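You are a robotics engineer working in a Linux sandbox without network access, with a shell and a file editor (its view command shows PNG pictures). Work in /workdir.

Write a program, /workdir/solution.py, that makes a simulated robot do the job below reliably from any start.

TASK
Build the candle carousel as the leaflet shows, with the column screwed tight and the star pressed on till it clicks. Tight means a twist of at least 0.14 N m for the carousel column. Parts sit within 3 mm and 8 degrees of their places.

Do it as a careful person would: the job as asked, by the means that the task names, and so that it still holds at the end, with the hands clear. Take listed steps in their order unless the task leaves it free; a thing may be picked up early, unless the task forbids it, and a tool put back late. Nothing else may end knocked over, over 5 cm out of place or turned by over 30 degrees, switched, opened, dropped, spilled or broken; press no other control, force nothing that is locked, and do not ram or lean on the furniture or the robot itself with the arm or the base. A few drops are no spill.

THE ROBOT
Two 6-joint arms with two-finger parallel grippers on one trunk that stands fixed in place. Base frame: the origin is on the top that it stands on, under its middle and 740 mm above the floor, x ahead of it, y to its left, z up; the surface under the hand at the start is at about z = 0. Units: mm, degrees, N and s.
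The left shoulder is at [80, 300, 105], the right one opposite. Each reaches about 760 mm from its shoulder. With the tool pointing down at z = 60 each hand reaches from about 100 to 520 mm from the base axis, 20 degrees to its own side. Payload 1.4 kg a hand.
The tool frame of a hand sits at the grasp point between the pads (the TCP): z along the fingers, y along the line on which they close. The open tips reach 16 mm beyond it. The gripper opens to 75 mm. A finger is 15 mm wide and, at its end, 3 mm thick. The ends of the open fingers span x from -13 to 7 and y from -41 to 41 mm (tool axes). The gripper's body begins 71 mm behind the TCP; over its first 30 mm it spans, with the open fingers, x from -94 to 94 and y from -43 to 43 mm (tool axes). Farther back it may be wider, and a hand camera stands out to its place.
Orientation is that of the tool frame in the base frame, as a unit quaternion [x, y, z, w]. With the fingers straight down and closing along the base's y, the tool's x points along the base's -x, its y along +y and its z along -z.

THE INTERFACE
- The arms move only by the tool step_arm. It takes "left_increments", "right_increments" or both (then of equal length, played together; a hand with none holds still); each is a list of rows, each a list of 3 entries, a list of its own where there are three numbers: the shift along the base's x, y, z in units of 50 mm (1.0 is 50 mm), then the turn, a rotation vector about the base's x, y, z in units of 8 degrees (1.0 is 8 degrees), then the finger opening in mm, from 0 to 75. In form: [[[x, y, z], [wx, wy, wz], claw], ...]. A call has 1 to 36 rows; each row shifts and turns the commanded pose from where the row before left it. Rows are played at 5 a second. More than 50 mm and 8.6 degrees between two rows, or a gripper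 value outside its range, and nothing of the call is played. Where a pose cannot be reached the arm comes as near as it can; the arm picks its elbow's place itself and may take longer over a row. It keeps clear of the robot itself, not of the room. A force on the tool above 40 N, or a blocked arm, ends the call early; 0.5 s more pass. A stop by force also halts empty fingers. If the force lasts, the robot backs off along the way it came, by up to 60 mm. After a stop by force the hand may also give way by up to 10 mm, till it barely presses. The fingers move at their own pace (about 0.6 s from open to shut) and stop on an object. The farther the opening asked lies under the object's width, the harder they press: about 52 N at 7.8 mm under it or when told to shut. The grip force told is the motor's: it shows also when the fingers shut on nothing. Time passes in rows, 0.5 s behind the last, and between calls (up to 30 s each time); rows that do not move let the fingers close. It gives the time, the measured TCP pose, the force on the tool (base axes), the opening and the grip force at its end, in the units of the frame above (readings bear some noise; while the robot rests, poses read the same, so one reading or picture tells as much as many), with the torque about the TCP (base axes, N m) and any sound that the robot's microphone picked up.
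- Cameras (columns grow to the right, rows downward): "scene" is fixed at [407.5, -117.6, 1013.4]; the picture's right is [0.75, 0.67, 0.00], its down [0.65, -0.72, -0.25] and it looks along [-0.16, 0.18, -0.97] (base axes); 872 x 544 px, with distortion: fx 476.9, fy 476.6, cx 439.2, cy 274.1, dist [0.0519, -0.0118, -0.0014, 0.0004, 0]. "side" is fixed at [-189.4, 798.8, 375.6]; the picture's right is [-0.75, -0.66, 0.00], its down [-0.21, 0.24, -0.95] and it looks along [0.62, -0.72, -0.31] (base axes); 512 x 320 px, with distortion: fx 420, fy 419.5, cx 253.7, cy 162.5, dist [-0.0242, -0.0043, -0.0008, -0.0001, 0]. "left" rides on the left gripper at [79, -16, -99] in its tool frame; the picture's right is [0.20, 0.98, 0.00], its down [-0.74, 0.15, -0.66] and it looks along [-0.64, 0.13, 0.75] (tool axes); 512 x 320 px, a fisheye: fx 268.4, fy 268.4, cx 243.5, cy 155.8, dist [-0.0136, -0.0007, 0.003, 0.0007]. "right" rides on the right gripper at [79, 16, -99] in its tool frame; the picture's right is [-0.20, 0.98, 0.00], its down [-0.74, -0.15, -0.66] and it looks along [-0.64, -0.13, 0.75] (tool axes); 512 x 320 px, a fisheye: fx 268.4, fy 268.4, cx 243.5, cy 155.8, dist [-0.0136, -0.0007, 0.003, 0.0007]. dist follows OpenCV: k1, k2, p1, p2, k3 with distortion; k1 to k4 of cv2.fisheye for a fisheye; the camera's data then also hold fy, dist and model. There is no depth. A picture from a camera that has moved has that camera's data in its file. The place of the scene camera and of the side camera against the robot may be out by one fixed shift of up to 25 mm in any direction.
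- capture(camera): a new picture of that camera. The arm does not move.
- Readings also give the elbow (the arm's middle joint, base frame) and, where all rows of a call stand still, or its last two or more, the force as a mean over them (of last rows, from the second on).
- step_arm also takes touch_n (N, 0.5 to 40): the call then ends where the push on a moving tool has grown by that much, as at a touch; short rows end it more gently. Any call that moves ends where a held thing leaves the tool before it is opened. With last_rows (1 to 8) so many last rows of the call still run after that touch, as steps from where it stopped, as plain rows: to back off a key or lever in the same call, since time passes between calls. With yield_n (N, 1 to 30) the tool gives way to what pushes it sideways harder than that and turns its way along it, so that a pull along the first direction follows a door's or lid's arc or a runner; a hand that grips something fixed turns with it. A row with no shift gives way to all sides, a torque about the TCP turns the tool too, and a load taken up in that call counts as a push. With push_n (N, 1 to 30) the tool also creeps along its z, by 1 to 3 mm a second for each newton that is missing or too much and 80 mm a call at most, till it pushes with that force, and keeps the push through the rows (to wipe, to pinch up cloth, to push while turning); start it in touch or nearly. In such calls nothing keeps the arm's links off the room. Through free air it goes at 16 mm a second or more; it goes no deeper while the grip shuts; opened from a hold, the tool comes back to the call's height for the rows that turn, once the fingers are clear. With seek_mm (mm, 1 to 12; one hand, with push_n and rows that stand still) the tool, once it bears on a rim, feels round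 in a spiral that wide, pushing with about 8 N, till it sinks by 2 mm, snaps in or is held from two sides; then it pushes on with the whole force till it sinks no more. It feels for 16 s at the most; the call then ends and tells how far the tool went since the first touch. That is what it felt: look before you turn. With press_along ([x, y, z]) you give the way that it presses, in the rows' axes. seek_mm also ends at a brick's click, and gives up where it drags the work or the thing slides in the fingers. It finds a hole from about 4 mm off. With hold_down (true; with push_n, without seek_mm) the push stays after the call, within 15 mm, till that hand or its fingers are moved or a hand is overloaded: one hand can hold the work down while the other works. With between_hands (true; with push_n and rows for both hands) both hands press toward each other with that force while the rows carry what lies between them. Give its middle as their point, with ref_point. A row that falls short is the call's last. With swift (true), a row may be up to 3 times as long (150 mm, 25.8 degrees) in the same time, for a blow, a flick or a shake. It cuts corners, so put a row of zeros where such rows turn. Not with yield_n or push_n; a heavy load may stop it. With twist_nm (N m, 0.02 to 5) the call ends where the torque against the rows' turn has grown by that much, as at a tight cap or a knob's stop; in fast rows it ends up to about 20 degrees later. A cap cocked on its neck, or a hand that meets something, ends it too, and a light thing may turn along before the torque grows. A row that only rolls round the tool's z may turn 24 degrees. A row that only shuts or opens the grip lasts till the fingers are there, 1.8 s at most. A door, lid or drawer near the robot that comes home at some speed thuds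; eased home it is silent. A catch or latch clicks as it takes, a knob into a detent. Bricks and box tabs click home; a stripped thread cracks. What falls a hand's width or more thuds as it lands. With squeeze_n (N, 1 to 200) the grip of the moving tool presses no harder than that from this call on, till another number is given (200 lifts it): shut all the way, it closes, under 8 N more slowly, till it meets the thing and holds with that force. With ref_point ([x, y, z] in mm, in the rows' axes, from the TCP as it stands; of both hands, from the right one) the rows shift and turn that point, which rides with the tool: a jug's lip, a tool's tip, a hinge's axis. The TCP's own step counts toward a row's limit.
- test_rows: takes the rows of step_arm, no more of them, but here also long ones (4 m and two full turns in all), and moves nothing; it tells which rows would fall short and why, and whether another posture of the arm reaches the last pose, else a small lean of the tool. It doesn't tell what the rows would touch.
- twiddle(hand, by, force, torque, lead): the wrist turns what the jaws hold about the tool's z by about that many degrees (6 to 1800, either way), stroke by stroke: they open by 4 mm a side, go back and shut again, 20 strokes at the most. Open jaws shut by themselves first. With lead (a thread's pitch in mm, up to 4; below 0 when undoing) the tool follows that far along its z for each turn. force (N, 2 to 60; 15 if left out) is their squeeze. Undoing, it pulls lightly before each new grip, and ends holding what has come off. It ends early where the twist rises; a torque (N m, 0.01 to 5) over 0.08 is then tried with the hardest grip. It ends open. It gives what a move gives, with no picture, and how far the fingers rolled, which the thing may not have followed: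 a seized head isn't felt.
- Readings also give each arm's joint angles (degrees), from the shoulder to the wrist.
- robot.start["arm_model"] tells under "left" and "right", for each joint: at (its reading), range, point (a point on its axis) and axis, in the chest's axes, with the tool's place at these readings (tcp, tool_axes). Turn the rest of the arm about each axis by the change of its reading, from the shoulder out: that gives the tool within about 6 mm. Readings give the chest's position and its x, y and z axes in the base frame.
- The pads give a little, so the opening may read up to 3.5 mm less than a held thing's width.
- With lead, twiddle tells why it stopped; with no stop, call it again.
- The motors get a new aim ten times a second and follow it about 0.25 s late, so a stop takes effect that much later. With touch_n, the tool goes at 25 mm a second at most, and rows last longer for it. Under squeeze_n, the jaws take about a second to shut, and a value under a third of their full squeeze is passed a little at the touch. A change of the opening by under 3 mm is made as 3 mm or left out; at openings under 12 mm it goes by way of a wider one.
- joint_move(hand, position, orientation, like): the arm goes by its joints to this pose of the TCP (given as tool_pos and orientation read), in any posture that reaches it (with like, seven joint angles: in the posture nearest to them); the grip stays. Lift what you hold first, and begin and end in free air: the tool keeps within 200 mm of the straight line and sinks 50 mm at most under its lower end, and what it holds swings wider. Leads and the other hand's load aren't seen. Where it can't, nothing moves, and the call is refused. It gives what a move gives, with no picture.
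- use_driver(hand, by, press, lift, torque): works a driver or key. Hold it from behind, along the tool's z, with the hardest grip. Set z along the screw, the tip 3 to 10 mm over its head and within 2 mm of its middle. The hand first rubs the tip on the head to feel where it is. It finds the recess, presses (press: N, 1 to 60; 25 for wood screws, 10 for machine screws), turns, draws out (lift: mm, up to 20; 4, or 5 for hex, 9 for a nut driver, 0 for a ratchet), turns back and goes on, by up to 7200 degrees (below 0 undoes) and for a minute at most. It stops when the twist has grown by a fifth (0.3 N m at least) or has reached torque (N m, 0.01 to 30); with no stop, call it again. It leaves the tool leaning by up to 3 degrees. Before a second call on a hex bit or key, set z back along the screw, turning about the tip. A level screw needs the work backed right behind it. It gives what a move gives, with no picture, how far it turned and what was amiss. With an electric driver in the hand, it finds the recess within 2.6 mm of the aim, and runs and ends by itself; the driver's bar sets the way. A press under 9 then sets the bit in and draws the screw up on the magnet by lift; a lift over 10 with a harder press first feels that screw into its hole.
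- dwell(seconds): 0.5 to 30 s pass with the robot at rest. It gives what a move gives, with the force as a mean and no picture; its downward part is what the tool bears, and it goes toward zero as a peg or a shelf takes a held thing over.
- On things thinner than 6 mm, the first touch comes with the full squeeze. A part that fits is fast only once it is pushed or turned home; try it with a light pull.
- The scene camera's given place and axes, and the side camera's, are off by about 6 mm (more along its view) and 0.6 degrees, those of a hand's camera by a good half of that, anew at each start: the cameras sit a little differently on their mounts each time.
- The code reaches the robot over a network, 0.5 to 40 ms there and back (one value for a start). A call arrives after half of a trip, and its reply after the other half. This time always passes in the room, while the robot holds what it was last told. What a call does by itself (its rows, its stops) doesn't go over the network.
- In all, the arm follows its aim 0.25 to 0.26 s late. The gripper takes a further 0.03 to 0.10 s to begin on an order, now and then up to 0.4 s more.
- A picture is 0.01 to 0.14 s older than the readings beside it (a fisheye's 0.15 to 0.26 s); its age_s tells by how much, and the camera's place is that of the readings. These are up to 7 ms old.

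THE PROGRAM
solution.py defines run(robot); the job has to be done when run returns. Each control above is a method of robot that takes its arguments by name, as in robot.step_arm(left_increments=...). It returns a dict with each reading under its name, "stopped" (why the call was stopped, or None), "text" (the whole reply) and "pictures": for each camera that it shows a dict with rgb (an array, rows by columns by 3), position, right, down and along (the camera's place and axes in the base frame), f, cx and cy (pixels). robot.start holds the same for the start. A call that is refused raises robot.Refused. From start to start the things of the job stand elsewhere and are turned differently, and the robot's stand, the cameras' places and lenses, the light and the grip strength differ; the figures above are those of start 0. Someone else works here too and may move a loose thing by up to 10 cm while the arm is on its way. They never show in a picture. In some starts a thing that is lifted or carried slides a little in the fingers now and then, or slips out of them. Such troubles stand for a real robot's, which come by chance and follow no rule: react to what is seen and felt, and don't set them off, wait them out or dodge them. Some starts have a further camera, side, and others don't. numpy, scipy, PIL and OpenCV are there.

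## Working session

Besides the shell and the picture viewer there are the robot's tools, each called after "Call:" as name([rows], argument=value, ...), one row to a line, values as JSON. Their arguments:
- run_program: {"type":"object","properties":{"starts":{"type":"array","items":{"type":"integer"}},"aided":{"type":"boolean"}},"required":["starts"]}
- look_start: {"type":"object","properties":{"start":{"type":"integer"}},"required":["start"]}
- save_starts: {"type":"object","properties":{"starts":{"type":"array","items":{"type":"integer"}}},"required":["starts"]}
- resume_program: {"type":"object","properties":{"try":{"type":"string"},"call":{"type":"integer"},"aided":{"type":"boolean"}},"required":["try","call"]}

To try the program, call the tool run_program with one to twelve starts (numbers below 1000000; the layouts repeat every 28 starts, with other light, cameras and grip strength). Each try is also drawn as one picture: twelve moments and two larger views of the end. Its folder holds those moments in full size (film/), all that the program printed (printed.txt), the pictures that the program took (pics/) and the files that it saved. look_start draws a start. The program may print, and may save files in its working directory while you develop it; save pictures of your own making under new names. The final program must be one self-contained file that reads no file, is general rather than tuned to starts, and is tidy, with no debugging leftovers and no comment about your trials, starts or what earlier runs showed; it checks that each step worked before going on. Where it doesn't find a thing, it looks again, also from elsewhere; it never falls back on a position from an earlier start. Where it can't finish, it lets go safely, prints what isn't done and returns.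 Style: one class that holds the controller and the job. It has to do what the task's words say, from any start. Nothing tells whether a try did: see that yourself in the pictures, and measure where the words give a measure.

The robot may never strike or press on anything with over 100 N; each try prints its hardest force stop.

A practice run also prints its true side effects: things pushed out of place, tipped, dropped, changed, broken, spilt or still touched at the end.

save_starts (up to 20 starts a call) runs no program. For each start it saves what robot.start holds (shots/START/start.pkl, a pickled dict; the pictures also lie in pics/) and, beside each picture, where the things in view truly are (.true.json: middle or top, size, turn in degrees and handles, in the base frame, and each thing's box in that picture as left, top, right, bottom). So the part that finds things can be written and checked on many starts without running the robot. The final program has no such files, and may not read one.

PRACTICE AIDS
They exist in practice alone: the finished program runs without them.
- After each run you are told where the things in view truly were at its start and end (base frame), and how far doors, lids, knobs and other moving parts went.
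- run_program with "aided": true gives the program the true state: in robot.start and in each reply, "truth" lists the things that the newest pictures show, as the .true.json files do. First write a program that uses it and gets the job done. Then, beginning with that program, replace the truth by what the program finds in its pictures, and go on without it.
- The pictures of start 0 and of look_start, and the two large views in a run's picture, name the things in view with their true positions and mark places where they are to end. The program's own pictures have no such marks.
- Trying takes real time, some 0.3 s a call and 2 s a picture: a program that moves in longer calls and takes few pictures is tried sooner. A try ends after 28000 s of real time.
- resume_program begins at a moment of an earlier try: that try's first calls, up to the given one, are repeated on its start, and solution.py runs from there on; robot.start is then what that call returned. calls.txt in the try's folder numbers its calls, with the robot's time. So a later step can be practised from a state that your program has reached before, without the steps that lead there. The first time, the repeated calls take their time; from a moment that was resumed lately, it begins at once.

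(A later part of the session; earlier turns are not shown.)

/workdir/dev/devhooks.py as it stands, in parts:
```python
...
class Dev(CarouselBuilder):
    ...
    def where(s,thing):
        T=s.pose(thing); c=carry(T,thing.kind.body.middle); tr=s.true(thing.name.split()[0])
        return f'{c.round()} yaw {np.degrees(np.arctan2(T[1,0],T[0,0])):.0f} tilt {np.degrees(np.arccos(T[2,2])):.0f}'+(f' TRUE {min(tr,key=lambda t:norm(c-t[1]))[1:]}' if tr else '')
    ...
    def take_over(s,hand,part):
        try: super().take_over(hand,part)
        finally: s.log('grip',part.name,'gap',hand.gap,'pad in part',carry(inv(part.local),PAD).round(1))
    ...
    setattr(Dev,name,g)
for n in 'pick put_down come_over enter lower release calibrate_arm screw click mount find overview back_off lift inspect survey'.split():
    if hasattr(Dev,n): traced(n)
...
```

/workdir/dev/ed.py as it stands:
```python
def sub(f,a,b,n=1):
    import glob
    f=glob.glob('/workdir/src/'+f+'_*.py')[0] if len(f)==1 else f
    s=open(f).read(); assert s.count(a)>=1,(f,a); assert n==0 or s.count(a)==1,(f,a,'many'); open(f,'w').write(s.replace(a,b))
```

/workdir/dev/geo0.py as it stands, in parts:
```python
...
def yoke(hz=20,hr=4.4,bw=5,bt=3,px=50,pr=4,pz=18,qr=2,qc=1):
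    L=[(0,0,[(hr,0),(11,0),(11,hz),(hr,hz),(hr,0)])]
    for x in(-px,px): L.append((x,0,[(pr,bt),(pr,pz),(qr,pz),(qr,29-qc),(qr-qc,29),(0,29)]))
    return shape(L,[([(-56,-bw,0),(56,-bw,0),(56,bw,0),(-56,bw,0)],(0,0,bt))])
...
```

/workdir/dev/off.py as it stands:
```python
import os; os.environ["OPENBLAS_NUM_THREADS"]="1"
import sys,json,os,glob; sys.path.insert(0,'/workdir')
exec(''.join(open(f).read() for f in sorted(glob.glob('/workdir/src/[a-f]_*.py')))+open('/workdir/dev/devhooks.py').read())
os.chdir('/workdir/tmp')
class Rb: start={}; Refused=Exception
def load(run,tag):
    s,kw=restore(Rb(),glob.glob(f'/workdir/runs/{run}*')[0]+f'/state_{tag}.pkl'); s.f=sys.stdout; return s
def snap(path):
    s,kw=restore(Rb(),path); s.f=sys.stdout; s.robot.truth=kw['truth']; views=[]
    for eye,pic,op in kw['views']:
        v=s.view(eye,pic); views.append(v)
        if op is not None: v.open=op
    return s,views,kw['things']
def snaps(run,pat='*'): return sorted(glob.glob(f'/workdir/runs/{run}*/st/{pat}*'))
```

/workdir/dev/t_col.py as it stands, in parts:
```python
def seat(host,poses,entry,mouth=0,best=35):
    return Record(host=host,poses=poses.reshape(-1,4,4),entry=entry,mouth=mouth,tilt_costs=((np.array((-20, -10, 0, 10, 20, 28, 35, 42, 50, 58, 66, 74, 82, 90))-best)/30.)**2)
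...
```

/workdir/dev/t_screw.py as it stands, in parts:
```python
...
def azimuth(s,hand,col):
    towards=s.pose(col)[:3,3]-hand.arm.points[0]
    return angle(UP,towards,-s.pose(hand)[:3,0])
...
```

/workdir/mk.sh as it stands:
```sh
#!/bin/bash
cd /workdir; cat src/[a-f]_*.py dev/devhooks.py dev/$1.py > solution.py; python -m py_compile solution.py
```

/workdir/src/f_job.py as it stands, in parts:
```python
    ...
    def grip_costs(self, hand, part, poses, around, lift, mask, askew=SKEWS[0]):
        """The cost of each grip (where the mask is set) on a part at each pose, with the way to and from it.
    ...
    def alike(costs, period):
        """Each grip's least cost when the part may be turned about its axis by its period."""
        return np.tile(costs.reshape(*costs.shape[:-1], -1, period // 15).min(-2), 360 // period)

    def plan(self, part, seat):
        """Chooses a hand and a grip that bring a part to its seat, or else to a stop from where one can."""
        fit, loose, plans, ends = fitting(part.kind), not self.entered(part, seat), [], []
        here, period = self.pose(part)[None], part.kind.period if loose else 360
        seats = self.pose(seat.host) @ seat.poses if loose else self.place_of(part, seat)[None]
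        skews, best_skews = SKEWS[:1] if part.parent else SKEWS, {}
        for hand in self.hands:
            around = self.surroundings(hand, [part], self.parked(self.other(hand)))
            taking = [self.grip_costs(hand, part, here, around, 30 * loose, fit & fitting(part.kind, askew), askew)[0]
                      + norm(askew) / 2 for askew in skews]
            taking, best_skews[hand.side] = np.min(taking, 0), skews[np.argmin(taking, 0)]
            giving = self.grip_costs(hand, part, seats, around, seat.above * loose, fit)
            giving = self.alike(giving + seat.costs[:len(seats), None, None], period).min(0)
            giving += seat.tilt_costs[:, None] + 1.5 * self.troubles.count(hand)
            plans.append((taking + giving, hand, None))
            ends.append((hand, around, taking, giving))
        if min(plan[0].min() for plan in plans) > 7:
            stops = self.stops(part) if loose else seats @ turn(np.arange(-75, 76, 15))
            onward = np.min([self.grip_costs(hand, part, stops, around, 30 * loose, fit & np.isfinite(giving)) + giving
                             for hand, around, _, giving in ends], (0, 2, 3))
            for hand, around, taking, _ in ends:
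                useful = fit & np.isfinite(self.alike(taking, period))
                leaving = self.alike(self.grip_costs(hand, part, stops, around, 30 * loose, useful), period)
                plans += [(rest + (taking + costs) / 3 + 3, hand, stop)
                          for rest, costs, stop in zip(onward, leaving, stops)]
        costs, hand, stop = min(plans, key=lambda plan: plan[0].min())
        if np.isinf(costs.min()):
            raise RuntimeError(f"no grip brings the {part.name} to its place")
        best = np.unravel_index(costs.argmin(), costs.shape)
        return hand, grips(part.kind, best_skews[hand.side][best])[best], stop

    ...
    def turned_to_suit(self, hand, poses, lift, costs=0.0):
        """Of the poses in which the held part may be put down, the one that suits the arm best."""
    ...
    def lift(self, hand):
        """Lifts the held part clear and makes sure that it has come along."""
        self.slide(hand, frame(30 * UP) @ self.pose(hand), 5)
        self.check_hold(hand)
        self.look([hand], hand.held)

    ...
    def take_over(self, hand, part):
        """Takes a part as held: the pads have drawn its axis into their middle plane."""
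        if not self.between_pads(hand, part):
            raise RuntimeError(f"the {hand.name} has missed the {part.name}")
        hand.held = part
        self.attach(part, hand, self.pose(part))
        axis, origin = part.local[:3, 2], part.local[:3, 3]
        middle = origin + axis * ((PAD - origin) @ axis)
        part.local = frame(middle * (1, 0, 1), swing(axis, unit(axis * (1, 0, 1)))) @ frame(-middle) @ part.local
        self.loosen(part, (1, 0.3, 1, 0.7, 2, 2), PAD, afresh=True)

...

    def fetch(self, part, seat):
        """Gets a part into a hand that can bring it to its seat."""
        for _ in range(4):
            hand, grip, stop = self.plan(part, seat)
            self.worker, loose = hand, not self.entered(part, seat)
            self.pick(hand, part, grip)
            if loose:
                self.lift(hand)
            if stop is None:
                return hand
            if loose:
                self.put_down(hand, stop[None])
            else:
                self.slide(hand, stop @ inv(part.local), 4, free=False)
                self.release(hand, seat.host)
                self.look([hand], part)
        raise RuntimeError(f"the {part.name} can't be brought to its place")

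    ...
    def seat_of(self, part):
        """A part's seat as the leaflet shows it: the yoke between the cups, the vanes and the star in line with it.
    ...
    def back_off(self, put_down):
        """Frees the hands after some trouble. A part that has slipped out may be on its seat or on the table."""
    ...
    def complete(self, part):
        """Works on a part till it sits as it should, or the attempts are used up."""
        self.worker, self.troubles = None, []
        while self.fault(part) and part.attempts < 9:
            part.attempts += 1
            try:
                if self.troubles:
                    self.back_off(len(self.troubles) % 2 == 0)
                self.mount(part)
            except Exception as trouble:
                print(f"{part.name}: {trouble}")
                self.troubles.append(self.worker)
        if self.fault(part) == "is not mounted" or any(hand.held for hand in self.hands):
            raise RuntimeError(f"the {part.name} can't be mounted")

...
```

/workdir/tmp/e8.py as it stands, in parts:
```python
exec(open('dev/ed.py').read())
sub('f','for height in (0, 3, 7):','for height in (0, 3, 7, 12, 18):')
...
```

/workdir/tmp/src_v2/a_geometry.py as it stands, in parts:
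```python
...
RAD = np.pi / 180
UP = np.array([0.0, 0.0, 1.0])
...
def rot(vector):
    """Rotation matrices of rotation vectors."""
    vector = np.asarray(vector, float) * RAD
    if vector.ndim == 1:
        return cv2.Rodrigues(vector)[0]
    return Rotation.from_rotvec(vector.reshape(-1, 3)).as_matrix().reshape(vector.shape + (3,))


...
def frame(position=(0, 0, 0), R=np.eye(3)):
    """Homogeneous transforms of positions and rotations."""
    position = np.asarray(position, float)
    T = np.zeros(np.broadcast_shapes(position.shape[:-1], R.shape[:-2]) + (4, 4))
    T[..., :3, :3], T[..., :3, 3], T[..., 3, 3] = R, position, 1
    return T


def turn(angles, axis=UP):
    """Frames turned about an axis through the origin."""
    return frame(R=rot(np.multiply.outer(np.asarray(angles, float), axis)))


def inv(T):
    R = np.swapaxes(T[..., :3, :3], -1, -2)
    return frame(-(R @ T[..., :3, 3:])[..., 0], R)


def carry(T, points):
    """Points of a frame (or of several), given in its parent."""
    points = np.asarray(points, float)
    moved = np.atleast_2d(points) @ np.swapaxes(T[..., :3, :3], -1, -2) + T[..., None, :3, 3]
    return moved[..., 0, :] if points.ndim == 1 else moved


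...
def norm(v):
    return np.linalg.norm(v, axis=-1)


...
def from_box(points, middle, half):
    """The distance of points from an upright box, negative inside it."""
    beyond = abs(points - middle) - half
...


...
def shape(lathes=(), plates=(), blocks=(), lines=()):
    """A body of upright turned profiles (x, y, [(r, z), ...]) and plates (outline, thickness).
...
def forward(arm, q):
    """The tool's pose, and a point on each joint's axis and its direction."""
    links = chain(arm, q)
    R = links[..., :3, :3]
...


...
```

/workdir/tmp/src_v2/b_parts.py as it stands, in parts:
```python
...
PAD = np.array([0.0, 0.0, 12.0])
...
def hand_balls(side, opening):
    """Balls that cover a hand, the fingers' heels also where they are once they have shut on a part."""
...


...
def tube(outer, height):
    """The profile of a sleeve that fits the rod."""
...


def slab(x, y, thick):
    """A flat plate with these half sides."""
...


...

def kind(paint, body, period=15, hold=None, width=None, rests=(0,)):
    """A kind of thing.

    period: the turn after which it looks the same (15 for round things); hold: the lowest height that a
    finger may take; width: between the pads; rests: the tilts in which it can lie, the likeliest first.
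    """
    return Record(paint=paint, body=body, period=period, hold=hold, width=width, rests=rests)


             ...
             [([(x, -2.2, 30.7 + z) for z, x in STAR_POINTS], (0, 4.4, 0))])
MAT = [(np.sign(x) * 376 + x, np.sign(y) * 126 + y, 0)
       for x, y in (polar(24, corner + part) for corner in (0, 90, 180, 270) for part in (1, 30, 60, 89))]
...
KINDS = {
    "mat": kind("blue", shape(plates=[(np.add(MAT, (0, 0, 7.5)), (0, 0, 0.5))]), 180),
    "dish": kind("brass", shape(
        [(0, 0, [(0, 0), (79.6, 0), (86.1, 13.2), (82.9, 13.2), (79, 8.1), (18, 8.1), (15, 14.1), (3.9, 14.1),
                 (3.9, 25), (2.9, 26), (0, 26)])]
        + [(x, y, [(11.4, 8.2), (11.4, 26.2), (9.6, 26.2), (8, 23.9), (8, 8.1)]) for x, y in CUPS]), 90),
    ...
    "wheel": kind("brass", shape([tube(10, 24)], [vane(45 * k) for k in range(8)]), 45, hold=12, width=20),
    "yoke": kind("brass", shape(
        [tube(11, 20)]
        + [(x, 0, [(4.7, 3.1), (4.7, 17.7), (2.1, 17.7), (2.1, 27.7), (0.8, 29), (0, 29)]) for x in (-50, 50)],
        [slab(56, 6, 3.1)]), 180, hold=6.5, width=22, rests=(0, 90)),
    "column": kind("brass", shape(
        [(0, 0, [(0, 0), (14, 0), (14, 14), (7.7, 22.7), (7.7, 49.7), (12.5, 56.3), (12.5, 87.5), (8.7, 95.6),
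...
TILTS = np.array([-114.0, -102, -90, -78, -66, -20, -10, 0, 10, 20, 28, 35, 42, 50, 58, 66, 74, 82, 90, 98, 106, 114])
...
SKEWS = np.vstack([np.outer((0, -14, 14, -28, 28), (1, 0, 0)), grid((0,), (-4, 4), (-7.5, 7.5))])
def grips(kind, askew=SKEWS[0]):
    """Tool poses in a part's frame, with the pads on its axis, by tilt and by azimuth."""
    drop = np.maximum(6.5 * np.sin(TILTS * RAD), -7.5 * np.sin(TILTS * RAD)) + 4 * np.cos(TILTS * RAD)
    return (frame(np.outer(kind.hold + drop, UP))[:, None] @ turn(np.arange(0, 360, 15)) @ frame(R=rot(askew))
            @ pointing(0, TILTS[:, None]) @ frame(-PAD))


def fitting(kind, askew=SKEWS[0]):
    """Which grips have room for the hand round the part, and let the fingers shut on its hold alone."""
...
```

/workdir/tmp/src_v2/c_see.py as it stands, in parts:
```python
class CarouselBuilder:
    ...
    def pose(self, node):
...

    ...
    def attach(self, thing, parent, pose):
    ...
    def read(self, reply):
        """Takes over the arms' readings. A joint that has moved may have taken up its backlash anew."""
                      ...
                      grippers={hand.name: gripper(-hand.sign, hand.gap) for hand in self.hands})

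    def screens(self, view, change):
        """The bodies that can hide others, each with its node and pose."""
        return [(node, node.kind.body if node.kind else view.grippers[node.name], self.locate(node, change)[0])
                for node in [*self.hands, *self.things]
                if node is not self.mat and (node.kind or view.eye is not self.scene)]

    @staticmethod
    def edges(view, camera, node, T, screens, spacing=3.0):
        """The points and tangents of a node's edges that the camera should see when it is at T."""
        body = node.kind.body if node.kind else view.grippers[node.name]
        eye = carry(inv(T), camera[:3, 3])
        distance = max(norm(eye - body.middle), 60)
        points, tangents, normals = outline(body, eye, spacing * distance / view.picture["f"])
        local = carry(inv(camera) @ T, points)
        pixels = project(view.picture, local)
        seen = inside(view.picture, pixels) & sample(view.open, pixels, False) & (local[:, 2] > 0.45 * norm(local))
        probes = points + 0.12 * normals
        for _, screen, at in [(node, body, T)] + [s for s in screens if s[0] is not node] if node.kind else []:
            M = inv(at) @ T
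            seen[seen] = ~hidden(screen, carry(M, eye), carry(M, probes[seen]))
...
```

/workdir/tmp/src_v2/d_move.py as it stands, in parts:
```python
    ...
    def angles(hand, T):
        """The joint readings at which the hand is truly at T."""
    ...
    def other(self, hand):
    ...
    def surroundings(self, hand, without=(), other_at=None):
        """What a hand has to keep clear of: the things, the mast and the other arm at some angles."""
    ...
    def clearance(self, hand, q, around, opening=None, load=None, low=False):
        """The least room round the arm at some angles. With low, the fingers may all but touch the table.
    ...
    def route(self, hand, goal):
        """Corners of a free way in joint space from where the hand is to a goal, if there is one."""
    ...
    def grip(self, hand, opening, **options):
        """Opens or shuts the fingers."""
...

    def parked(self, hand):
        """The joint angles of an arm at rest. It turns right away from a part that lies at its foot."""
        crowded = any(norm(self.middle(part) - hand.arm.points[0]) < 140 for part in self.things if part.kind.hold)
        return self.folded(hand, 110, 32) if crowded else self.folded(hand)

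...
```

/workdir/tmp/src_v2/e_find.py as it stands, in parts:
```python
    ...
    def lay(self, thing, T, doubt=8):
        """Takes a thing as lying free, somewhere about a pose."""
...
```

```bash
cd /workdir && cat > tmp/p1.py <<'EOF'
exec(open('dev/ed.py').read())
sub('b','''def kind(paint, body, period=15, hold=None, width=None, rests=(0,)):''','''def kind(paint, body, period=15, hold=None, width=None, rests=(0,), aside=0):''')
sub('b','''    finger may take; width: between the pads; rests: the tilts in which it can lie, the likeliest first.
    """
    return Record(paint=paint, body=body, period=period, hold=hold, width=width, rests=rests)''',
'''    finger may take; width: between the pads; rests: the tilts in which it can lie, the likeliest first;
    aside: how far from its axis it is held.
    """
    return Record(paint=paint, body=body, period=period, hold=hold, width=width, rests=rests, aside=aside)''')
sub('b','''MAT = [(np''','''PIN = [(4.7, 3.1), (4.7, 17.7), (2.1, 17.7), (2.1, 27.7), (0.8, 29), (0, 29)]
YOKE = shape([tube(11, 20), (-50, 0, PIN), (50, 0, PIN)], [slab(56, 6, 3.1)])
MAT = [(np''')
sub('b','''    "yoke": kind("brass", shape(
        [tube(11, 20)]
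        + [(x, 0, [(4.7, 3.1), (4.7, 17.7), (2.1, 17.7), (2.1, 27.7), (0.8, 29), (0, 29)]) for x in (-50, 50)],
        [slab(56, 6, 3.1)]), 180, hold=6.5, width=22, rests=(0, 90)),
''','''    "yoke": kind("brass", YOKE, 180, hold=6.5, width=22, rests=(0, 90)),
    "yoke by a pin": kind("brass", YOKE, 180, hold=6, width=10, rests=(0, 90), aside=50),
''')
sub('b','''    """Tool poses in a part's frame, with the pads on its axis, by tilt and by azimuth."""
''','''    """Tool poses in a part's frame, with the pads on its axis or on the nearer pin, by tilt and by azimuth."""
''')
sub('b','''    return (frame(np.outer(kind.hold + drop, UP))[:, None] @ turn(np.arange(0, 360, 15)) @ frame(R=rot(askew))
''','''    azimuths = np.arange(0, 360, 15)
    holds = frame(np.outer(np.sign(np.cos((azimuths + 1) * RAD)), (-kind.aside, 0, 0)))
    return (frame(np.outer(kind.hold + drop, UP))[:, None] @ holds @ turn(azimuths) @ frame(R=rot(askew))
''')
sub('f','''    def plan(self, part, seat):''','''    def taking_costs(self, hand, part, around, lift):
        """The cost of each grip on a part where it is, and the skew that suits each best."""
        fit, here, skews = fitting(part.kind), self.pose(part)[None], SKEWS[:1] if part.parent else SKEWS
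        costs = [self.grip_costs(hand, part, here, around, lift, fit & fitting(part.kind, askew), askew)[0]
                 + norm(askew) / 2 for askew in skews]
        return np.min(costs, 0), skews[np.argmin(costs, 0)]

    def leaving_costs(self, hand, part, stops, around, lift, taking, period):
        """The cost of leaving a part at each stop, for each grip with which it can be taken."""
        useful = fitting(part.kind) & np.isfinite(self.alike(taking, period))
        return self.alike(self.grip_costs(hand, part, stops, around, lift, useful), period)

    def plan(self, part, seat):''')
sub('f','''        here, period = self.pose(part)[None], part.kind.period if loose else 360
''','''        period, skews = part.kind.period if loose else 360, {}
''')
sub('f','''        skews, best_skews = SKEWS[:1] if part.parent else SKEWS, {}
''','')
sub('f','''            taking = [self.grip_costs(hand, part, here, around, 30 * loose, fit & fitting(part.kind, askew), askew)[0]
                      + norm(askew) / 2 for askew in skews]
            taking, best_skews[hand.side] = np.min(taking, 0), skews[np.argmin(taking, 0)]
''','''            taking, skews[hand.side] = self.taking_costs(hand, part, around, 30 * loose)
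''')
sub('f','''                useful = fit & np.isfinite(self.alike(taking, period))
                leaving = self.alike(self.grip_costs(hand, part, stops, around, 30 * loose, useful), period)
''','''                leaving = self.leaving_costs(hand, part, stops, around, 30 * loose, taking, period)
''')
sub('f','best_skews[hand.side][best]','skews[hand.side][best]')
EOF
python tmp/p1.py && cat > tmp/t60.py <<'EOF'
exec(open('/workdir/dev/off.py').read())
s=load('043_start171','yoke_0'); y=s.yoke
print(s.where(y), [h.q.round() for h in s.hands], s.right.arm.points[0])
# true pose
M=s.pose(s.mat); 
R=rot([0,0,94])@rot([-30,0,0]); 
if R[0,2]>0: R=rot([0,0,94])@rot([30,0,0])
T=frame(np.array([128,-243,18.])-R[:,2]*14.5,R); print('axis',R[:,2], 'est axis',s.pose(y)[:3,2])
s.lay(y,T); print(s.where(y))
s.troubles=[]
for k in ('yoke','yoke by a pin'):
    y.kind=KINDS[k]; print(k,'fitting',fitting(y.kind).sum())
    for h in s.hands:
        around=s.surroundings(h,[y],s.parked(s.other(h)))
        t0=time.time(); c,sk=s.taking_costs(h,y,around,30)
        print(h.side,np.isfinite(c).sum(),round(time.time()-t0,1))
        for i in np.argsort(c.ravel())[:6]:
            a,b=np.unravel_index(i,c.shape)
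            if np.isfinite(c[a,b]):
                G=s.pose(y)@grips(y.kind,sk[a,b])[a,b]; q=s.angles(h,G)
                wide=hand_balls(h.sign,75); feet=(from_box(abs(carry(forward(h.arm,q)[0],wide[:,:3])),(60,300,0),(20,85,67))-wide[:,3]-18).min()
                print('  ',round(c[a,b],1),'tilt',TILTS[a],'az',b*15,sk[a,b],'q',q.round(),'tip',G[:3,3].round(),'z',G[:3,2].round(2),'feet',round(feet),'clear',s.clearance(h,q[None],around,y.kind.width+18,low=True).round(1))
EOF
python tmp/t60.py
```

```text
[ 131. -244.   15.] yaw 92 tilt 26 [array([ 49.,  -1., 111.,  41.,  79., -14.]), array([ 73., -41., 144.,  37., 107.,  25.])] [  60.  -299.9   64. ]
axis [-0.5  -0.03  0.87] est axis [-0.43  0.07  0.9 ]
[ 128. -243.   18.] yaw 94 tilt 30
yoke fitting 308
left 6 0.4
   5.5 tilt 74.0 az 120 [0. 0. 0.] q [ 73.  42.  76.  34.  46. -68.] tip [ 135. -237.   25.] z [-0.55 -0.52 -0.65] feet 3 clear [2.8]
   7.7 tilt 74.0 az 105 [0.  4.  7.5] q [ 74.  50.  59.  53.  49. -77.] tip [ 135. -238.   26.] z [-0.55 -0.4  -0.73] feet 7 clear [6.7]
   7.8 tilt 66.0 az 120 [ 0.  -4.  -7.5] q [ 74.  50.  59.  53.  49. -77.] tip [ 135. -238.   26.] z [-0.55 -0.4  -0.73] feet 7 clear [6.6]
   7.9 tilt 66.0 az 105 [ 0.  -4.   7.5] q [ 74.  50.  59.  54.  49. -77.] tip [ 135. -238.   26.] z [-0.55 -0.4  -0.73] feet 6 clear [6.4]
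   10.6 tilt 82.0 az 105 [0.  4.  7.5] q [ 71.  51.  61.  51.  40. -79.] tip [ 136. -238.   25.] z [-0.65 -0.42 -0.63] feet 8 clear [2.4]
   10.6 tilt 82.0 az 120 [ 0.   4.  -7.5] q [ 71.  51.  60.  52.  40. -79.] tip [ 136. -238.   25.] z [-0.65 -0.42 -0.63] feet 8 clear [2.4]
right 1 0.3
   5.2 tilt -66.0 az 270 [0. 0. 0.] q [ 17.  11. 135.  70.  82.  15.] tip [ 135. -243.   28.] z [-0.59 -0.04 -0.81] feet 19 clear [2.6]
yoke by a pin fitting 380
left 18 0.6
   1.3 tilt 50.0 az 105 [0. 0. 0.] q [ 80.  44.  64.  62.  69. -80.] tip [ 129. -190.   28.] z [-0.3  -0.22 -0.93] feet 11 clear [11.5]
   1.4 tilt 58.0 az 105 [0. 0. 0.] q [ 77.  44.  66.  61.  60. -83.] tip [ 130. -190.   28.] z [-0.43 -0.25 -0.87] feet 20 clear [19.6]
   1.9 tilt 58.0 az 135 [0. 0. 0.] q [ 79.  25. 103.  15.  70. -53.] tip [ 127. -186.   26.] z [-0.21 -0.62 -0.76] feet 28 clear [10.2]
   2.5 tilt 50.0 az 120 [0. 0. 0.] q [ 81.  34.  83.  41.  72. -65.] tip [ 128. -188.   28.] z [-0.23 -0.4  -0.89] feet 19 clear [6.4]
   2.7 tilt 66.0 az 105 [0. 0. 0.] q [ 74.  44.  66.  61.  52. -86.] tip [ 131. -190.   27.] z [-0.54 -0.27 -0.79] feet 27 clear [21.]
   4.6 tilt 58.0 az 120 [0. 0. 0.] q [ 77.  32.  87.  36.  63. -67.] tip [ 129. -188.   27.] z [-0.34 -0.45 -0.83] feet 26 clear [12.4]
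right 0 0.3
```

```bash
cd /workdir && cat > tmp/p2.py <<'EOF'
exec(open('dev/ed.py').read())
sub('d','''    def parked(self, hand):''','''    @staticmethod
    def at_foot(hand, points):
        """Whether points are so near an arm's foot that a hand has little room there."""
        return norm(points - hand.arm.points[0]) < 140

    def parked(self, hand):''')
sub('d','''any(norm(self.middle(part) - hand.arm.points[0]) < 140 for part in self.things if part.kind.hold)''',
 '''any(self.at_foot(hand, self.middle(part)) for part in self.things if part.kind.hold)''')
sub('f','''        """Takes a part as held: the pads have drawn its axis into their middle plane."""''',
 '''        """Takes a part as held: the pads have drawn its axis, or its pin's, into their middle plane."""''')
sub('f','''        axis, origin = part.local[:3, 2], part.local[:3, 3]
        middle = origin''','''        axis, holds = part.local[:3, 2], carry(part.local, np.outer((-1, 1), (part.kind.aside, 0, 0)))
        origin = holds[norm(holds - PAD).argmin()]
        middle = origin''')
sub('f','''    def fetch(self, part, seat):
        """Gets a part into a hand that can bring it to its seat."""
''','''    def draw_out(self, yoke):
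        """Takes the yoke by a pin, if a hand can, and puts it down where there is room round its hub."""
        yoke.kind, stops, plans = KINDS["yoke by a pin"], self.stops(yoke), []
        stops = stops[~np.any([self.at_foot(hand, stops[:, :3, 3]) for hand in self.hands], 0)]
        for hand in self.hands:
            around = self.surroundings(hand, [yoke], self.parked(self.other(hand)))
            taking, skews = self.taking_costs(hand, yoke, around, 30)
            leaving = self.leaving_costs(hand, yoke, stops, around, 30, taking, yoke.kind.period)
            plans.append((taking + leaving.min(0) / 3, hand, skews))
        costs, hand, skews = min(plans, key=lambda plan: plan[0].min())
        if np.isfinite(costs.min()):
            self.worker, best = hand, np.unravel_index(costs.argmin(), costs.shape)
            self.pick(hand, yoke, grips(yoke.kind, skews[best])[best])
            self.grip(hand, 0, squeeze_n=45)
            self.lift(hand)
            self.put_down(hand, stops)

    def fetch(self, part, seat):
        """Gets a part into a hand that can bring it to its seat."""
        if part is self.yoke:
            if not part.parent and any(self.at_foot(hand, self.middle(part)) for hand in self.hands):
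                self.draw_out(part)
            part.kind = KINDS["yoke"]
''')
sub('f','''self.back_off(len(self.troubles) % 2 == 0)''','''self.back_off(len(self.troubles) % 2 == 0 or part.kind.aside > 0)''')
EOF
python tmp/p2.py && sed -i "s/for n in 'pick put_down/for n in 'draw_out pick put_down/" dev/devhooks.py && cat > tmp/t61.py <<'EOF'
exec(open('/workdir/dev/off.py').read())
for run in ('043_start171','043_start143'):
    s=load(run,'yoke_0'); y=s.yoke; s.troubles=[]
    def pick(hand,part,grip):
        G=s.pose(part)@grip; print('pick',hand.side,G[:3,3].round(),s.angles(hand,G).round()); hand.q=s.angles(hand,G); hand.gap=8.0; s.take_over(hand,part); print(s.where(part))
    def put_down(hand,stops):
        print(len(stops)); st=s.turned_to_suit(hand,stops,30); print('stop',st[:3,3].round(),st[:3,0].round(2),st[:3,2].round(2))
        s.right.q=s.parked(s.right); hand.q=s.angles(hand,frame(30*UP)@s.pose(hand)); print('route',s.route(hand,s.angles(hand,frame(30*UP)@st@inv(y.local))).round())
        hand.held=None; s.attach(y,None,st)
    s.pick=pick; s.put_down=put_down; s.grip=s.lift=lambda *a,**k:None
    t0=time.time(); s.draw_out(y); print('t',time.time()-t0); y.kind=KINDS['yoke']; y.seat=s.seat_of(y); s.plan(y,y.seat)
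EOF
python tmp/t61.py; grep -n "def attach" -A14 src/c_see.py; grep -n "def lay" -A22 src/*.py | cut -c1-150; grep -n "def find" -A40 src/e_find.py | cut -c1-150
```

```text
 504     0  > draw_out yoke
pick right [ 129. -194.   20.] [ 44. -24. 148.  56.  92.  53.]
 504     2   grip yoke gap 8.0 pad in part [50.1  0.9 12.3]
[ 131. -244.   15.] yaw 92 tilt 26
100
stop [ 283. -294.    8.] [-0.99  0.17  0.  ] [0. 0. 1.]
route [[-110.   -8.   91.   45.   90.    0.]
 [  30.    2.  127.   69.  105.  -36.]]
t 1.8813588619232178
 504     4  plan yoke left tilt 50 stop None
 473     4  > draw_out yoke
pick left [ 137. -189.   21.] [ 75.  36.  82.  44.  57. -85.]
 473     5   grip yoke gap 8.0 pad in part [50.  -0.  14.5]
[ 133. -242.   26.] yaw 91 tilt 17
100
stop [ 289. -188.    8.] [-0.98 -0.19  0.  ] [0. 0. 1.]
route [[ 75.  34.  78.  50.  57. -85.]
 [ 75.  30.  70.  39.  82. -24.]
 [ 70.  34.  78.  33.  93.   8.]]
t 1.5193393230438232
 473     7  plan yoke right tilt 35 stop None
94:    def attach(self, thing, parent, pose):
95-        thing.parent, thing.local = parent, inv(self.pose(parent)) @ pose
96-
97-    def rides_on(self, thing, node):
98-        return thing is not None and (thing is node or self.rides_on(thing.parent, node))
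99-
100-    def read(self, reply):
101-        """Takes over the arms' readings. A joint that has moved may have taken up its backlash anew."""
102-        for hand in self.hands:
103-            q = np.delete(reply[hand.side + "_joint angles"], 2)
104-            tool = forward(hand.arm, q)[0]
105-            R = Rotation.from_quat(reply[hand.side + "_orientation"]).as_matrix()
106-            miss = np.r_[reply[hand.side + "_tool_pos"] - tool[:3, 3], rotvec(R @ tool[:3, :3].T)]
107-            J = jacobian(hand.arm, q, tool[:3, 3])
108-            q = q + np.linalg.solve(J.T @ J + 3 * np.eye(6), J.T @ miss)
src/e_find.py:37:    def lay(self, thing, T, doubt=8):
src/e_find.py-38-        """Takes a thing as lying free, somewhere about a pose."""
src/e_find.py-39-        self.attach(thing, None, T)
src/e_find.py-40-        self.loosen(thing, (doubt, doubt, *self.leeway(thing), 12), carry(T, thing.kind.body.middle), afresh=True)
src/e_find.py-41-
src/e_find.py-42-    def look(self, hands, *wanted, search=()):
src/e_find.py-43-        """Looks at some things and finds them again if they have shifted; fails if one isn't there.
src/e_find.py-44-
src/e_find.py-45-        search: things that are likely to have shifted.
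src/e_find.py-46-        """
src/e_find.py-47-        views = [self.view(hand.eye) for hand in hands]
src/e_find.py-48-        for thing in search:
src/e_find.py-49-            self.recover(views, thing, 4)
src/e_find.py-50-        for thing in self.observe(views, *wanted):
src/e_find.py-51-            if not self.recover(views, thing):
src/e_find.py-52-                thing.lost = True
src/e_find.py-53-                raise RuntimeError(f"the {thing.name} is not where it was")
src/e_find.py-54-
src/e_find.py-55-    def recover(self, views, thing, doubt=12):
src/e_find.py-56-        """Looks for a thing close to its believed pose: slid in the fingers, turned on its seat or shifted."""
src/e_find.py-57-        covariance = self.covariance.copy()
src/e_find.py-58-        if thing.parent in self.hands:
src/e_find.py-59-            self.loosen(thing, (3, 0.3, 3, 1, 6, 3), PAD)
240:    def find(self, thing, high=False):
241-        """Gets a good look at a thing with a free hand's camera, wherever it has gone."""
242-        for attempt, target in enumerate(self.haunts(thing)):
243-            hand = min((hand for hand in self.hands if not hand.held),
244-                       key=lambda hand: abs(norm(target - hand.arm.points[0]) - 300 - 150 * (attempt % 2)))
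245-            self.park(self.other(hand))
246-            if high or not self.watch(hand, target, (230, 180, 290, 360), (45, 57, 33, 22), without=[thing]):
247-                self.glance(hand, target)
248-            views, fixed = [self.view(hand.eye)], thing.parent or not thing.kind.hold
249-            amiss = self.observe(views, thing if fixed else self.mat)
250-            if fixed and (not amiss or self.recover(views, thing, 25)):
251-                thing.lost = False
252-                return
253-            if thing.parent and attempt == 0:
254-                self.find(thing.parent)
255-            elif self.hunt(views[0], thing):
256-                return
257-        thing.lost = True
258-        raise RuntimeError(f"the {thing.name} can't be found")
259-
260-    def align(self, hand):
261-        """Learns roughly where an arm truly points, from a first glance at the dish."""
262-        for aside, slant in ((0, 3), (60, 4.5), (-60, 3), (0, 6)):
263-            self.park(self.other(hand))
264-            self.glance(hand, self.pose(self.dish)[:3, 3] + (0, aside, 0))
265-            views = [self.view(hand.eye)]
266-            self.loosen(self.dish, (4, 4, *self.leeway(self.dish) / 3, 3))
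267-            eye = (inv(self.pose(self.dish)) @ self.pose(hand.eye))[:3, 3]
268-            fit = self.regain(views, self.dish, (12, 12, 6, slant, slant, slant), eye)
269-            if fit.scores[self.dish.name] > FAINT:
270-                self.accept(fit)
271-                self.observe(views, self.dish)
272-                return
273-            self.hunt(self.overview(), self.dish)
274-        raise RuntimeError(f"the {hand.name}'s camera does not find the dish")
275-
276-    def calibrate_arm(self, hand):
277-        """Learns an arm's errors by looking at the dish from several sides."""
278-        self.park(self.other(hand))
279-        for distance, elevation, bearing in ((300, 45, 0), (230, 55, 60), (210, 25, -30), (210, 30, 30)):
280-            centre = self.pose(self.dish)[:3, 3]
```

```bash
cd /workdir && ./mk.sh t_all
```

```text
(no output)
```

Call:
run_program(starts=[199,227,255,283,311,339], aided=true)

```text
start 199: the program ran to its end; ended at 1455 s after 830 calls; force stops 0; side effects: none; picture: runs/049_start199/film.png
truly, at the start (base frame, mm): carousel dish middle [282.0, -65.0, 21.0], turned -118.0 degrees; short red candle middle [220.0, 216.0, 51.0], turned -90.0 degrees; short red candle middle [220.0, 172.0, 51.0], turned -90.0 degrees; short red candle middle [220.0, 128.0, 51.0], turned -90.0 degrees; short red candle middle [220.0, 84.0, 51.0], turned -90.0 degrees; bell yoke middle [128.0, -243.0, 18.0], turned 94.0 degrees; chime bell middle [145.0, -479.0, 20.0], turned 69.0 degrees; chime bell middle [180.0, -336.0, 20.0], turned -88.0 degrees; carousel collar middle [406.0, 199.0, 19.0], turned -80.0 degrees; vane wheel middle [398.0, -380.0, 20.0], turned -42.0 degrees; carousel column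 middle [380.0, -245.0, 97.0], turned -90.0 degrees; top star middle [387.0, 252.0, 15.0], turned -39.0 degrees; carousel leaflet middle [545.0, 117.0, 133.0], turned -90.0 degrees; candle rack middle [220.0, 150.0, 18.0], turned -90.0 degrees; blue prep board middle [290.0, -100.0, 4.0], turned -90.0 degrees
truly, at the end (base frame, mm): carousel dish middle [285.0, -67.0, 21.0], turned -120.0 degrees; short red candle middle [269.0, -7.0, 54.0], turned -157.0 degrees; short red candle middle [225.0, -83.0, 54.0], turned -137.0 degrees; short red candle middle [344.0, -51.0, 54.0], turned -105.0 degrees; short red candle middle [301.0, -127.0, 54.0], turned -115.0 degrees; bell yoke middle [285.0, -67.0, 137.0], turned 151.0 degrees; chime bell middle [329.0, -92.0, 141.0], turned 153.0 degrees; chime bell middle [242.0, -43.0, 141.0], turned -60.0 degrees; carousel collar middle [285.0, -67.0, 153.0], turned -106.0 degrees; vane wheel middle [285.0, -67.0, 176.0], turned 15.0 degrees; carousel column middle [285.0, -67.0, 111.0], turned -92.0 degrees; top star middle [285.0, -67.0, 215.0], turned -29.0 degrees; candle rack middle [221.0, 149.0, 18.0], turned -89.0 degrees; blue prep board middle [290.0, -100.0, 4.0], turned -90.0 degrees; carousel leaflet middle [545.0, 117.0, 133.0], turned -90.0 degrees
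star: no grip brings the star to its place
The carousel is built.

start 227: the program ran to its end; ended at 1614 s after 924 calls; force stops 0; side effects: none; picture: runs/049_start227/film.png
truly, at the start (base frame, mm): carousel dish middle [282.0, -65.0, 21.0], turned -118.0 degrees; short red candle middle [220.0, 216.0, 51.0], turned -90.0 degrees; short red candle middle [220.0, 172.0, 51.0], turned -90.0 degrees; short red candle middle [220.0, 128.0, 51.0], turned -90.0 degrees; short red candle middle [220.0, 84.0, 51.0], turned -90.0 degrees; bell yoke middle [128.0, -243.0, 18.0], turned 94.0 degrees; chime bell middle [145.0, -479.0, 20.0], turned 69.0 degrees; chime bell middle [180.0, -336.0, 20.0], turned -88.0 degrees; carousel collar middle [406.0, 199.0, 19.0], turned -80.0 degrees; vane wheel middle [398.0, -380.0, 20.0], turned -42.0 degrees; carousel column middle [380.0, -245.0, 97.0], turned -90.0 degrees; top star middle [387.0, 252.0, 15.0], turned -39.0 degrees; carousel leaflet middle [545.0, 117.0, 133.0], turned -90.0 degrees; candle rack middle [220.0, 150.0, 18.0], turned -90.0 degrees; blue prep board middle [290.0, -100.0, 4.0], turned -90.0 degrees
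truly, at the end (base frame, mm): carousel dish middle [286.0, -64.0, 21.0], turned -123.0 degrees; short red candle middle [273.0, -3.0, 54.0], turned -156.0 degrees; short red candle middle [225.0, -77.0, 54.0], turned -138.0 degrees; short red candle middle [346.0, -51.0, 54.0], turned -60.0 degrees; short red candle middle [299.0, -124.0, 54.0], turned -121.0 degrees; bell yoke middle [286.0, -64.0, 137.0], turned 149.0 degrees; chime bell middle [328.0, -89.0, 141.0], turned -148.0 degrees; chime bell middle [243.0, -38.0, 141.0], turned -62.0 degrees; carousel collar middle [286.0, -64.0, 153.0], turned -86.0 degrees; vane wheel middle [286.0, -63.0, 176.0], turned 12.0 degrees; carousel column middle [286.0, -64.0, 111.0], turned -91.0 degrees; top star middle [286.0, -64.0, 215.0], turned -32.0 degrees; candle rack middle [220.0, 149.0, 18.0], turned -90.0 degrees; blue prep board middle [290.0, -100.0, 4.0], turned -90.0 degrees; carousel leaflet middle [545.0, 117.0, 133.0], turned -90.0 degrees
yoke: something is in the way of the right hand
yoke: the yoke needs another grip
The carousel is built.

start 255: the program ran to its end; ended at 1580 s after 874 calls; force stops 0; side effects: none; picture: runs/049_start255/film.png
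truly, at the start (base frame, mm): carousel dish middle [282.0, -65.0, 21.0], turned -118.0 degrees; short red candle middle [220.0, 216.0, 51.0], turned -90.0 degrees; short red candle middle [220.0, 172.0, 51.0], turned -90.0 degrees; short red candle middle [220.0, 128.0, 51.0], turned -90.0 degrees; short red candle middle [220.0, 84.0, 51.0], turned -90.0 degrees; bell yoke middle [128.0, -243.0, 18.0], turned 94.0 degrees; chime bell middle [145.0, -479.0, 20.0], turned 69.0 degrees; chime bell middle [180.0, -336.0, 20.0], turned -88.0 degrees; carousel collar middle [406.0, 199.0, 19.0], turned -80.0 degrees; vane wheel middle [398.0, -380.0, 20.0], turned -42.0 degrees; carousel column middle [380.0, -245.0, 97.0], turned -90.0 degrees; top star middle [387.0, 252.0, 15.0], turned -39.0 degrees; carousel leaflet middle [545.0, 117.0, 133.0], turned -90.0 degrees; candle rack middle [220.0, 150.0, 18.0], turned -90.0 degrees; blue prep board middle [290.0, -100.0, 4.0], turned -90.0 degrees
truly, at the end (base frame, mm): carousel dish middle [284.0, -66.0, 21.0], turned -120.0 degrees; short red candle middle [268.0, -7.0, 54.0], turned -168.0 degrees; short red candle middle [224.0, -83.0, 54.0], turned -136.0 degrees; short red candle middle [344.0, -50.0, 54.0], turned -60.0 degrees; short red candle middle [301.0, -126.0, 54.0], turned -119.0 degrees; bell yoke middle [284.0, -66.0, 137.0], turned -120.0 degrees; chime bell middle [259.0, -110.0, 141.0], turned -156.0 degrees; chime bell middle [308.0, -23.0, 141.0], turned -58.0 degrees; carousel collar middle [284.0, -66.0, 153.0], turned -108.0 degrees; vane wheel middle [284.0, -66.0, 176.0], turned 15.0 degrees; carousel column middle [284.0, -66.0, 111.0], turned -89.0 degrees; top star middle [284.0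, -66.0, 215.0], turned 60.0 degrees; candle rack middle [220.0, 149.0, 18.0], turned -90.0 degrees; blue prep board middle [290.0, -100.0, 4.0], turned -90.0 degrees; carousel leaflet middle [545.0, 117.0, 133.0], turned -90.0 degrees
yoke: the yoke needs another grip
The carousel is built.

start 283: the program ran to its end; ended at 759 s after 378 calls; force stops 0; side effects: none; picture: runs/049_start283/film.png
truly, at the start (base frame, mm): carousel dish middle [282.0, -65.0, 21.0], turned -118.0 degrees; short red candle middle [220.0, 216.0, 51.0], turned -90.0 degrees; short red candle middle [220.0, 172.0, 51.0], turned -90.0 degrees; short red candle middle [220.0, 128.0, 51.0], turned -90.0 degrees; short red candle middle [220.0, 84.0, 51.0], turned -90.0 degrees; bell yoke middle [128.0, -243.0, 18.0], turned 94.0 degrees; chime bell middle [145.0, -479.0, 20.0], turned 69.0 degrees; chime bell middle [180.0, -336.0, 20.0], turned -88.0 degrees; carousel collar middle [406.0, 199.0, 19.0], turned -80.0 degrees; vane wheel middle [398.0, -380.0, 20.0], turned -42.0 degrees; carousel column middle [380.0, -245.0, 97.0], turned -90.0 degrees; top star middle [387.0, 252.0, 15.0], turned -39.0 degrees; carousel leaflet middle [545.0, 117.0, 133.0], turned -90.0 degrees; candle rack middle [220.0, 150.0, 18.0], turned -90.0 degrees; blue prep board middle [290.0, -100.0, 4.0], turned -90.0 degrees
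truly, at the end (base frame, mm): carousel dish middle [283.0, -65.0, 21.0], turned -119.0 degrees; short red candle middle [220.0, 216.0, 51.0], turned -90.0 degrees; short red candle middle [220.0, 172.0, 51.0], turned -90.0 degrees; short red candle middle [343.0, -48.0, 54.0], turned -105.0 degrees; short red candle middle [300.0, -125.0, 54.0], turned -106.0 degrees; bell yoke middle [128.0, -243.0, 18.0], turned 94.0 degrees; chime bell middle [145.0, -479.0, 20.0], turned 69.0 degrees; chime bell middle [180.0, -336.0, 20.0], turned -88.0 degrees; carousel collar middle [406.0, 199.0, 19.0], turned -80.0 degrees; vane wheel middle [398.0, -380.0, 20.0], turned -42.0 degrees; carousel column middle [283.0, -65.0, 111.0], turned -86.0 degrees; top star middle [387.0, 252.0, 15.0], turned -39.0 degrees; candle rack middle [220.0, 149.0, 18.0], turned -90.0 degrees; carousel leaflet middle [545.0, 117.0, 133.0], turned -90.0 degrees
candle 3: no free way for the right hand
candle 3: no free way for the right hand
candle 3: no free way for the right hand
candle 3: no free way for the right hand
candle 3: no free way for the right hand
candle 3: no free way for the right hand
candle 3: no free way for the right hand
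candle 3: no free way for the right hand
candle 3: no free way for the right hand
Stopped: the candle 3 can't be mounted
Not done: the candle 3 is not mounted, the candle 4 is not mounted, the wheel is not mounted, the yoke is not mounted, the star is not mounted, the collar is not mounted, the bell is not mounted, the bell 2 is not mounted

start 311: the program ran to its end; ended at 1739 s after 930 calls; force stops 0; side effects: none; picture: runs/049_start311/film.png
truly, at the start (base frame, mm): carousel dish middle [282.0, -65.0, 21.0], turned -118.0 degrees; short red candle middle [220.0, 216.0, 51.0], turned -90.0 degrees; short red candle middle [220.0, 172.0, 51.0], turned -90.0 degrees; short red candle middle [220.0, 128.0, 51.0], turned -90.0 degrees; short red candle middle [220.0, 84.0, 51.0], turned -90.0 degrees; bell yoke middle [128.0, -243.0, 18.0], turned 94.0 degrees; chime bell middle [145.0, -479.0, 20.0], turned 69.0 degrees; chime bell middle [180.0, -336.0, 20.0], turned -88.0 degrees; carousel collar middle [406.0, 199.0, 19.0], turned -80.0 degrees; vane wheel middle [398.0, -380.0, 20.0], turned -42.0 degrees; carousel column middle [380.0, -245.0, 97.0], turned -90.0 degrees; top star middle [387.0, 252.0, 15.0], turned -39.0 degrees; carousel leaflet middle [545.0, 117.0, 133.0], turned -90.0 degrees; candle rack middle [220.0, 150.0, 18.0], turned -90.0 degrees; blue prep board middle [290.0, -100.0, 4.0], turned -90.0 degrees
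truly, at the end (base frame, mm): carousel dish middle [284.0, -66.0, 21.0], turned -120.0 degrees; short red candle middle [268.0, -7.0, 54.0], turned -168.0 degrees; short red candle middle [224.0, -83.0, 54.0], turned -138.0 degrees; short red candle middle [344.0, -50.0, 54.0], turned -59.0 degrees; short red candle middle [300.0, -126.0, 54.0], turned -100.0 degrees; bell yoke middle [284.0, -67.0, 137.0], turned -120.0 degrees; chime bell middle [259.0, -111.0, 141.0], turned 127.0 degrees; chime bell middle [309.0, -24.0, 141.0], turned -58.0 degrees; carousel collar middle [284.0, -66.0, 153.0], turned -95.0 degrees; vane wheel middle [284.0, -66.0, 176.0], turned 15.0 degrees; carousel column middle [284.0, -66.0, 111.0], turned -94.0 degrees; top star middle [284.0, -66.0, 215.0], turned 60.0 degrees; candle rack middle [221.0, 149.0, 18.0], turned -91.0 degrees; blue prep board middle [290.0, -100.0, 4.0], turned -90.0 degrees; carousel leaflet middle [545.0, 117.0, 133.0], turned -90.0 degrees
The carousel is built.

start 339: the program ran to its end; ended at 1735 s after 932 calls; force stops 0; side effects: none; picture: runs/049_start339/film.png
truly, at the start (base frame, mm): carousel dish middle [282.0, -65.0, 21.0], turned -118.0 degrees; short red candle middle [220.0, 216.0, 51.0], turned -90.0 degrees; short red candle middle [220.0, 172.0, 51.0], turned -90.0 degrees; short red candle middle [220.0, 128.0, 51.0], turned -90.0 degrees; short red candle middle [220.0, 84.0, 51.0], turned -90.0 degrees; bell yoke middle [128.0, -243.0, 18.0], turned 94.0 degrees; chime bell middle [145.0, -479.0, 20.0], turned 69.0 degrees; chime bell middle [180.0, -336.0, 20.0], turned -88.0 degrees; carousel collar middle [406.0, 199.0, 19.0], turned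 -80.0 degrees; vane wheel middle [398.0, -380.0, 20.0], turned -42.0 degrees; carousel column middle [380.0, -245.0, 97.0], turned -90.0 degrees; top star middle [387.0, 252.0, 15.0], turned -39.0 degrees; carousel leaflet middle [545.0, 117.0, 133.0], turned -90.0 degrees; candle rack middle [220.0, 150.0, 18.0], turned -90.0 degrees; blue prep board middle [290.0, -100.0, 4.0], turned -90.0 degrees
truly, at the end (base frame, mm): carousel dish middle [285.0, -63.0, 21.0], turned -123.0 degrees; short red candle middle [271.0, -3.0, 54.0], turned -160.0 degrees; short red candle middle [224.0, -76.0, 54.0], turned -156.0 degrees; short red candle middle [345.0, -50.0, 54.0], turned -109.0 degrees; short red candle middle [298.0, -124.0, 54.0], turned -119.0 degrees; bell yoke middle [285.0, -63.0, 137.0], turned -123.0 degrees; chime bell middle [257.0, -106.0, 141.0], turned -158.0 degrees; chime bell middle [311.0, -21.0, 141.0], turned -45.0 degrees; carousel collar middle [285.0, -64.0, 153.0], turned -141.0 degrees; vane wheel middle [285.0, -63.0, 176.0], turned 12.0 degrees; carousel column middle [285.0, -63.0, 111.0], turned -95.0 degrees; top star middle [285.0, -63.0, 215.0], turned 58.0 degrees; candle rack middle [220.0, 149.0, 18.0], turned -90.0 degrees; blue prep board middle [290.0, -100.0, 4.0], turned -90.0 degrees; carousel leaflet middle [545.0, 117.0, 133.0], turned -90.0 degrees
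yoke: the yoke needs another grip
yoke: the yoke needs another grip
collar: the collar is not where it was
The carousel is built.
```

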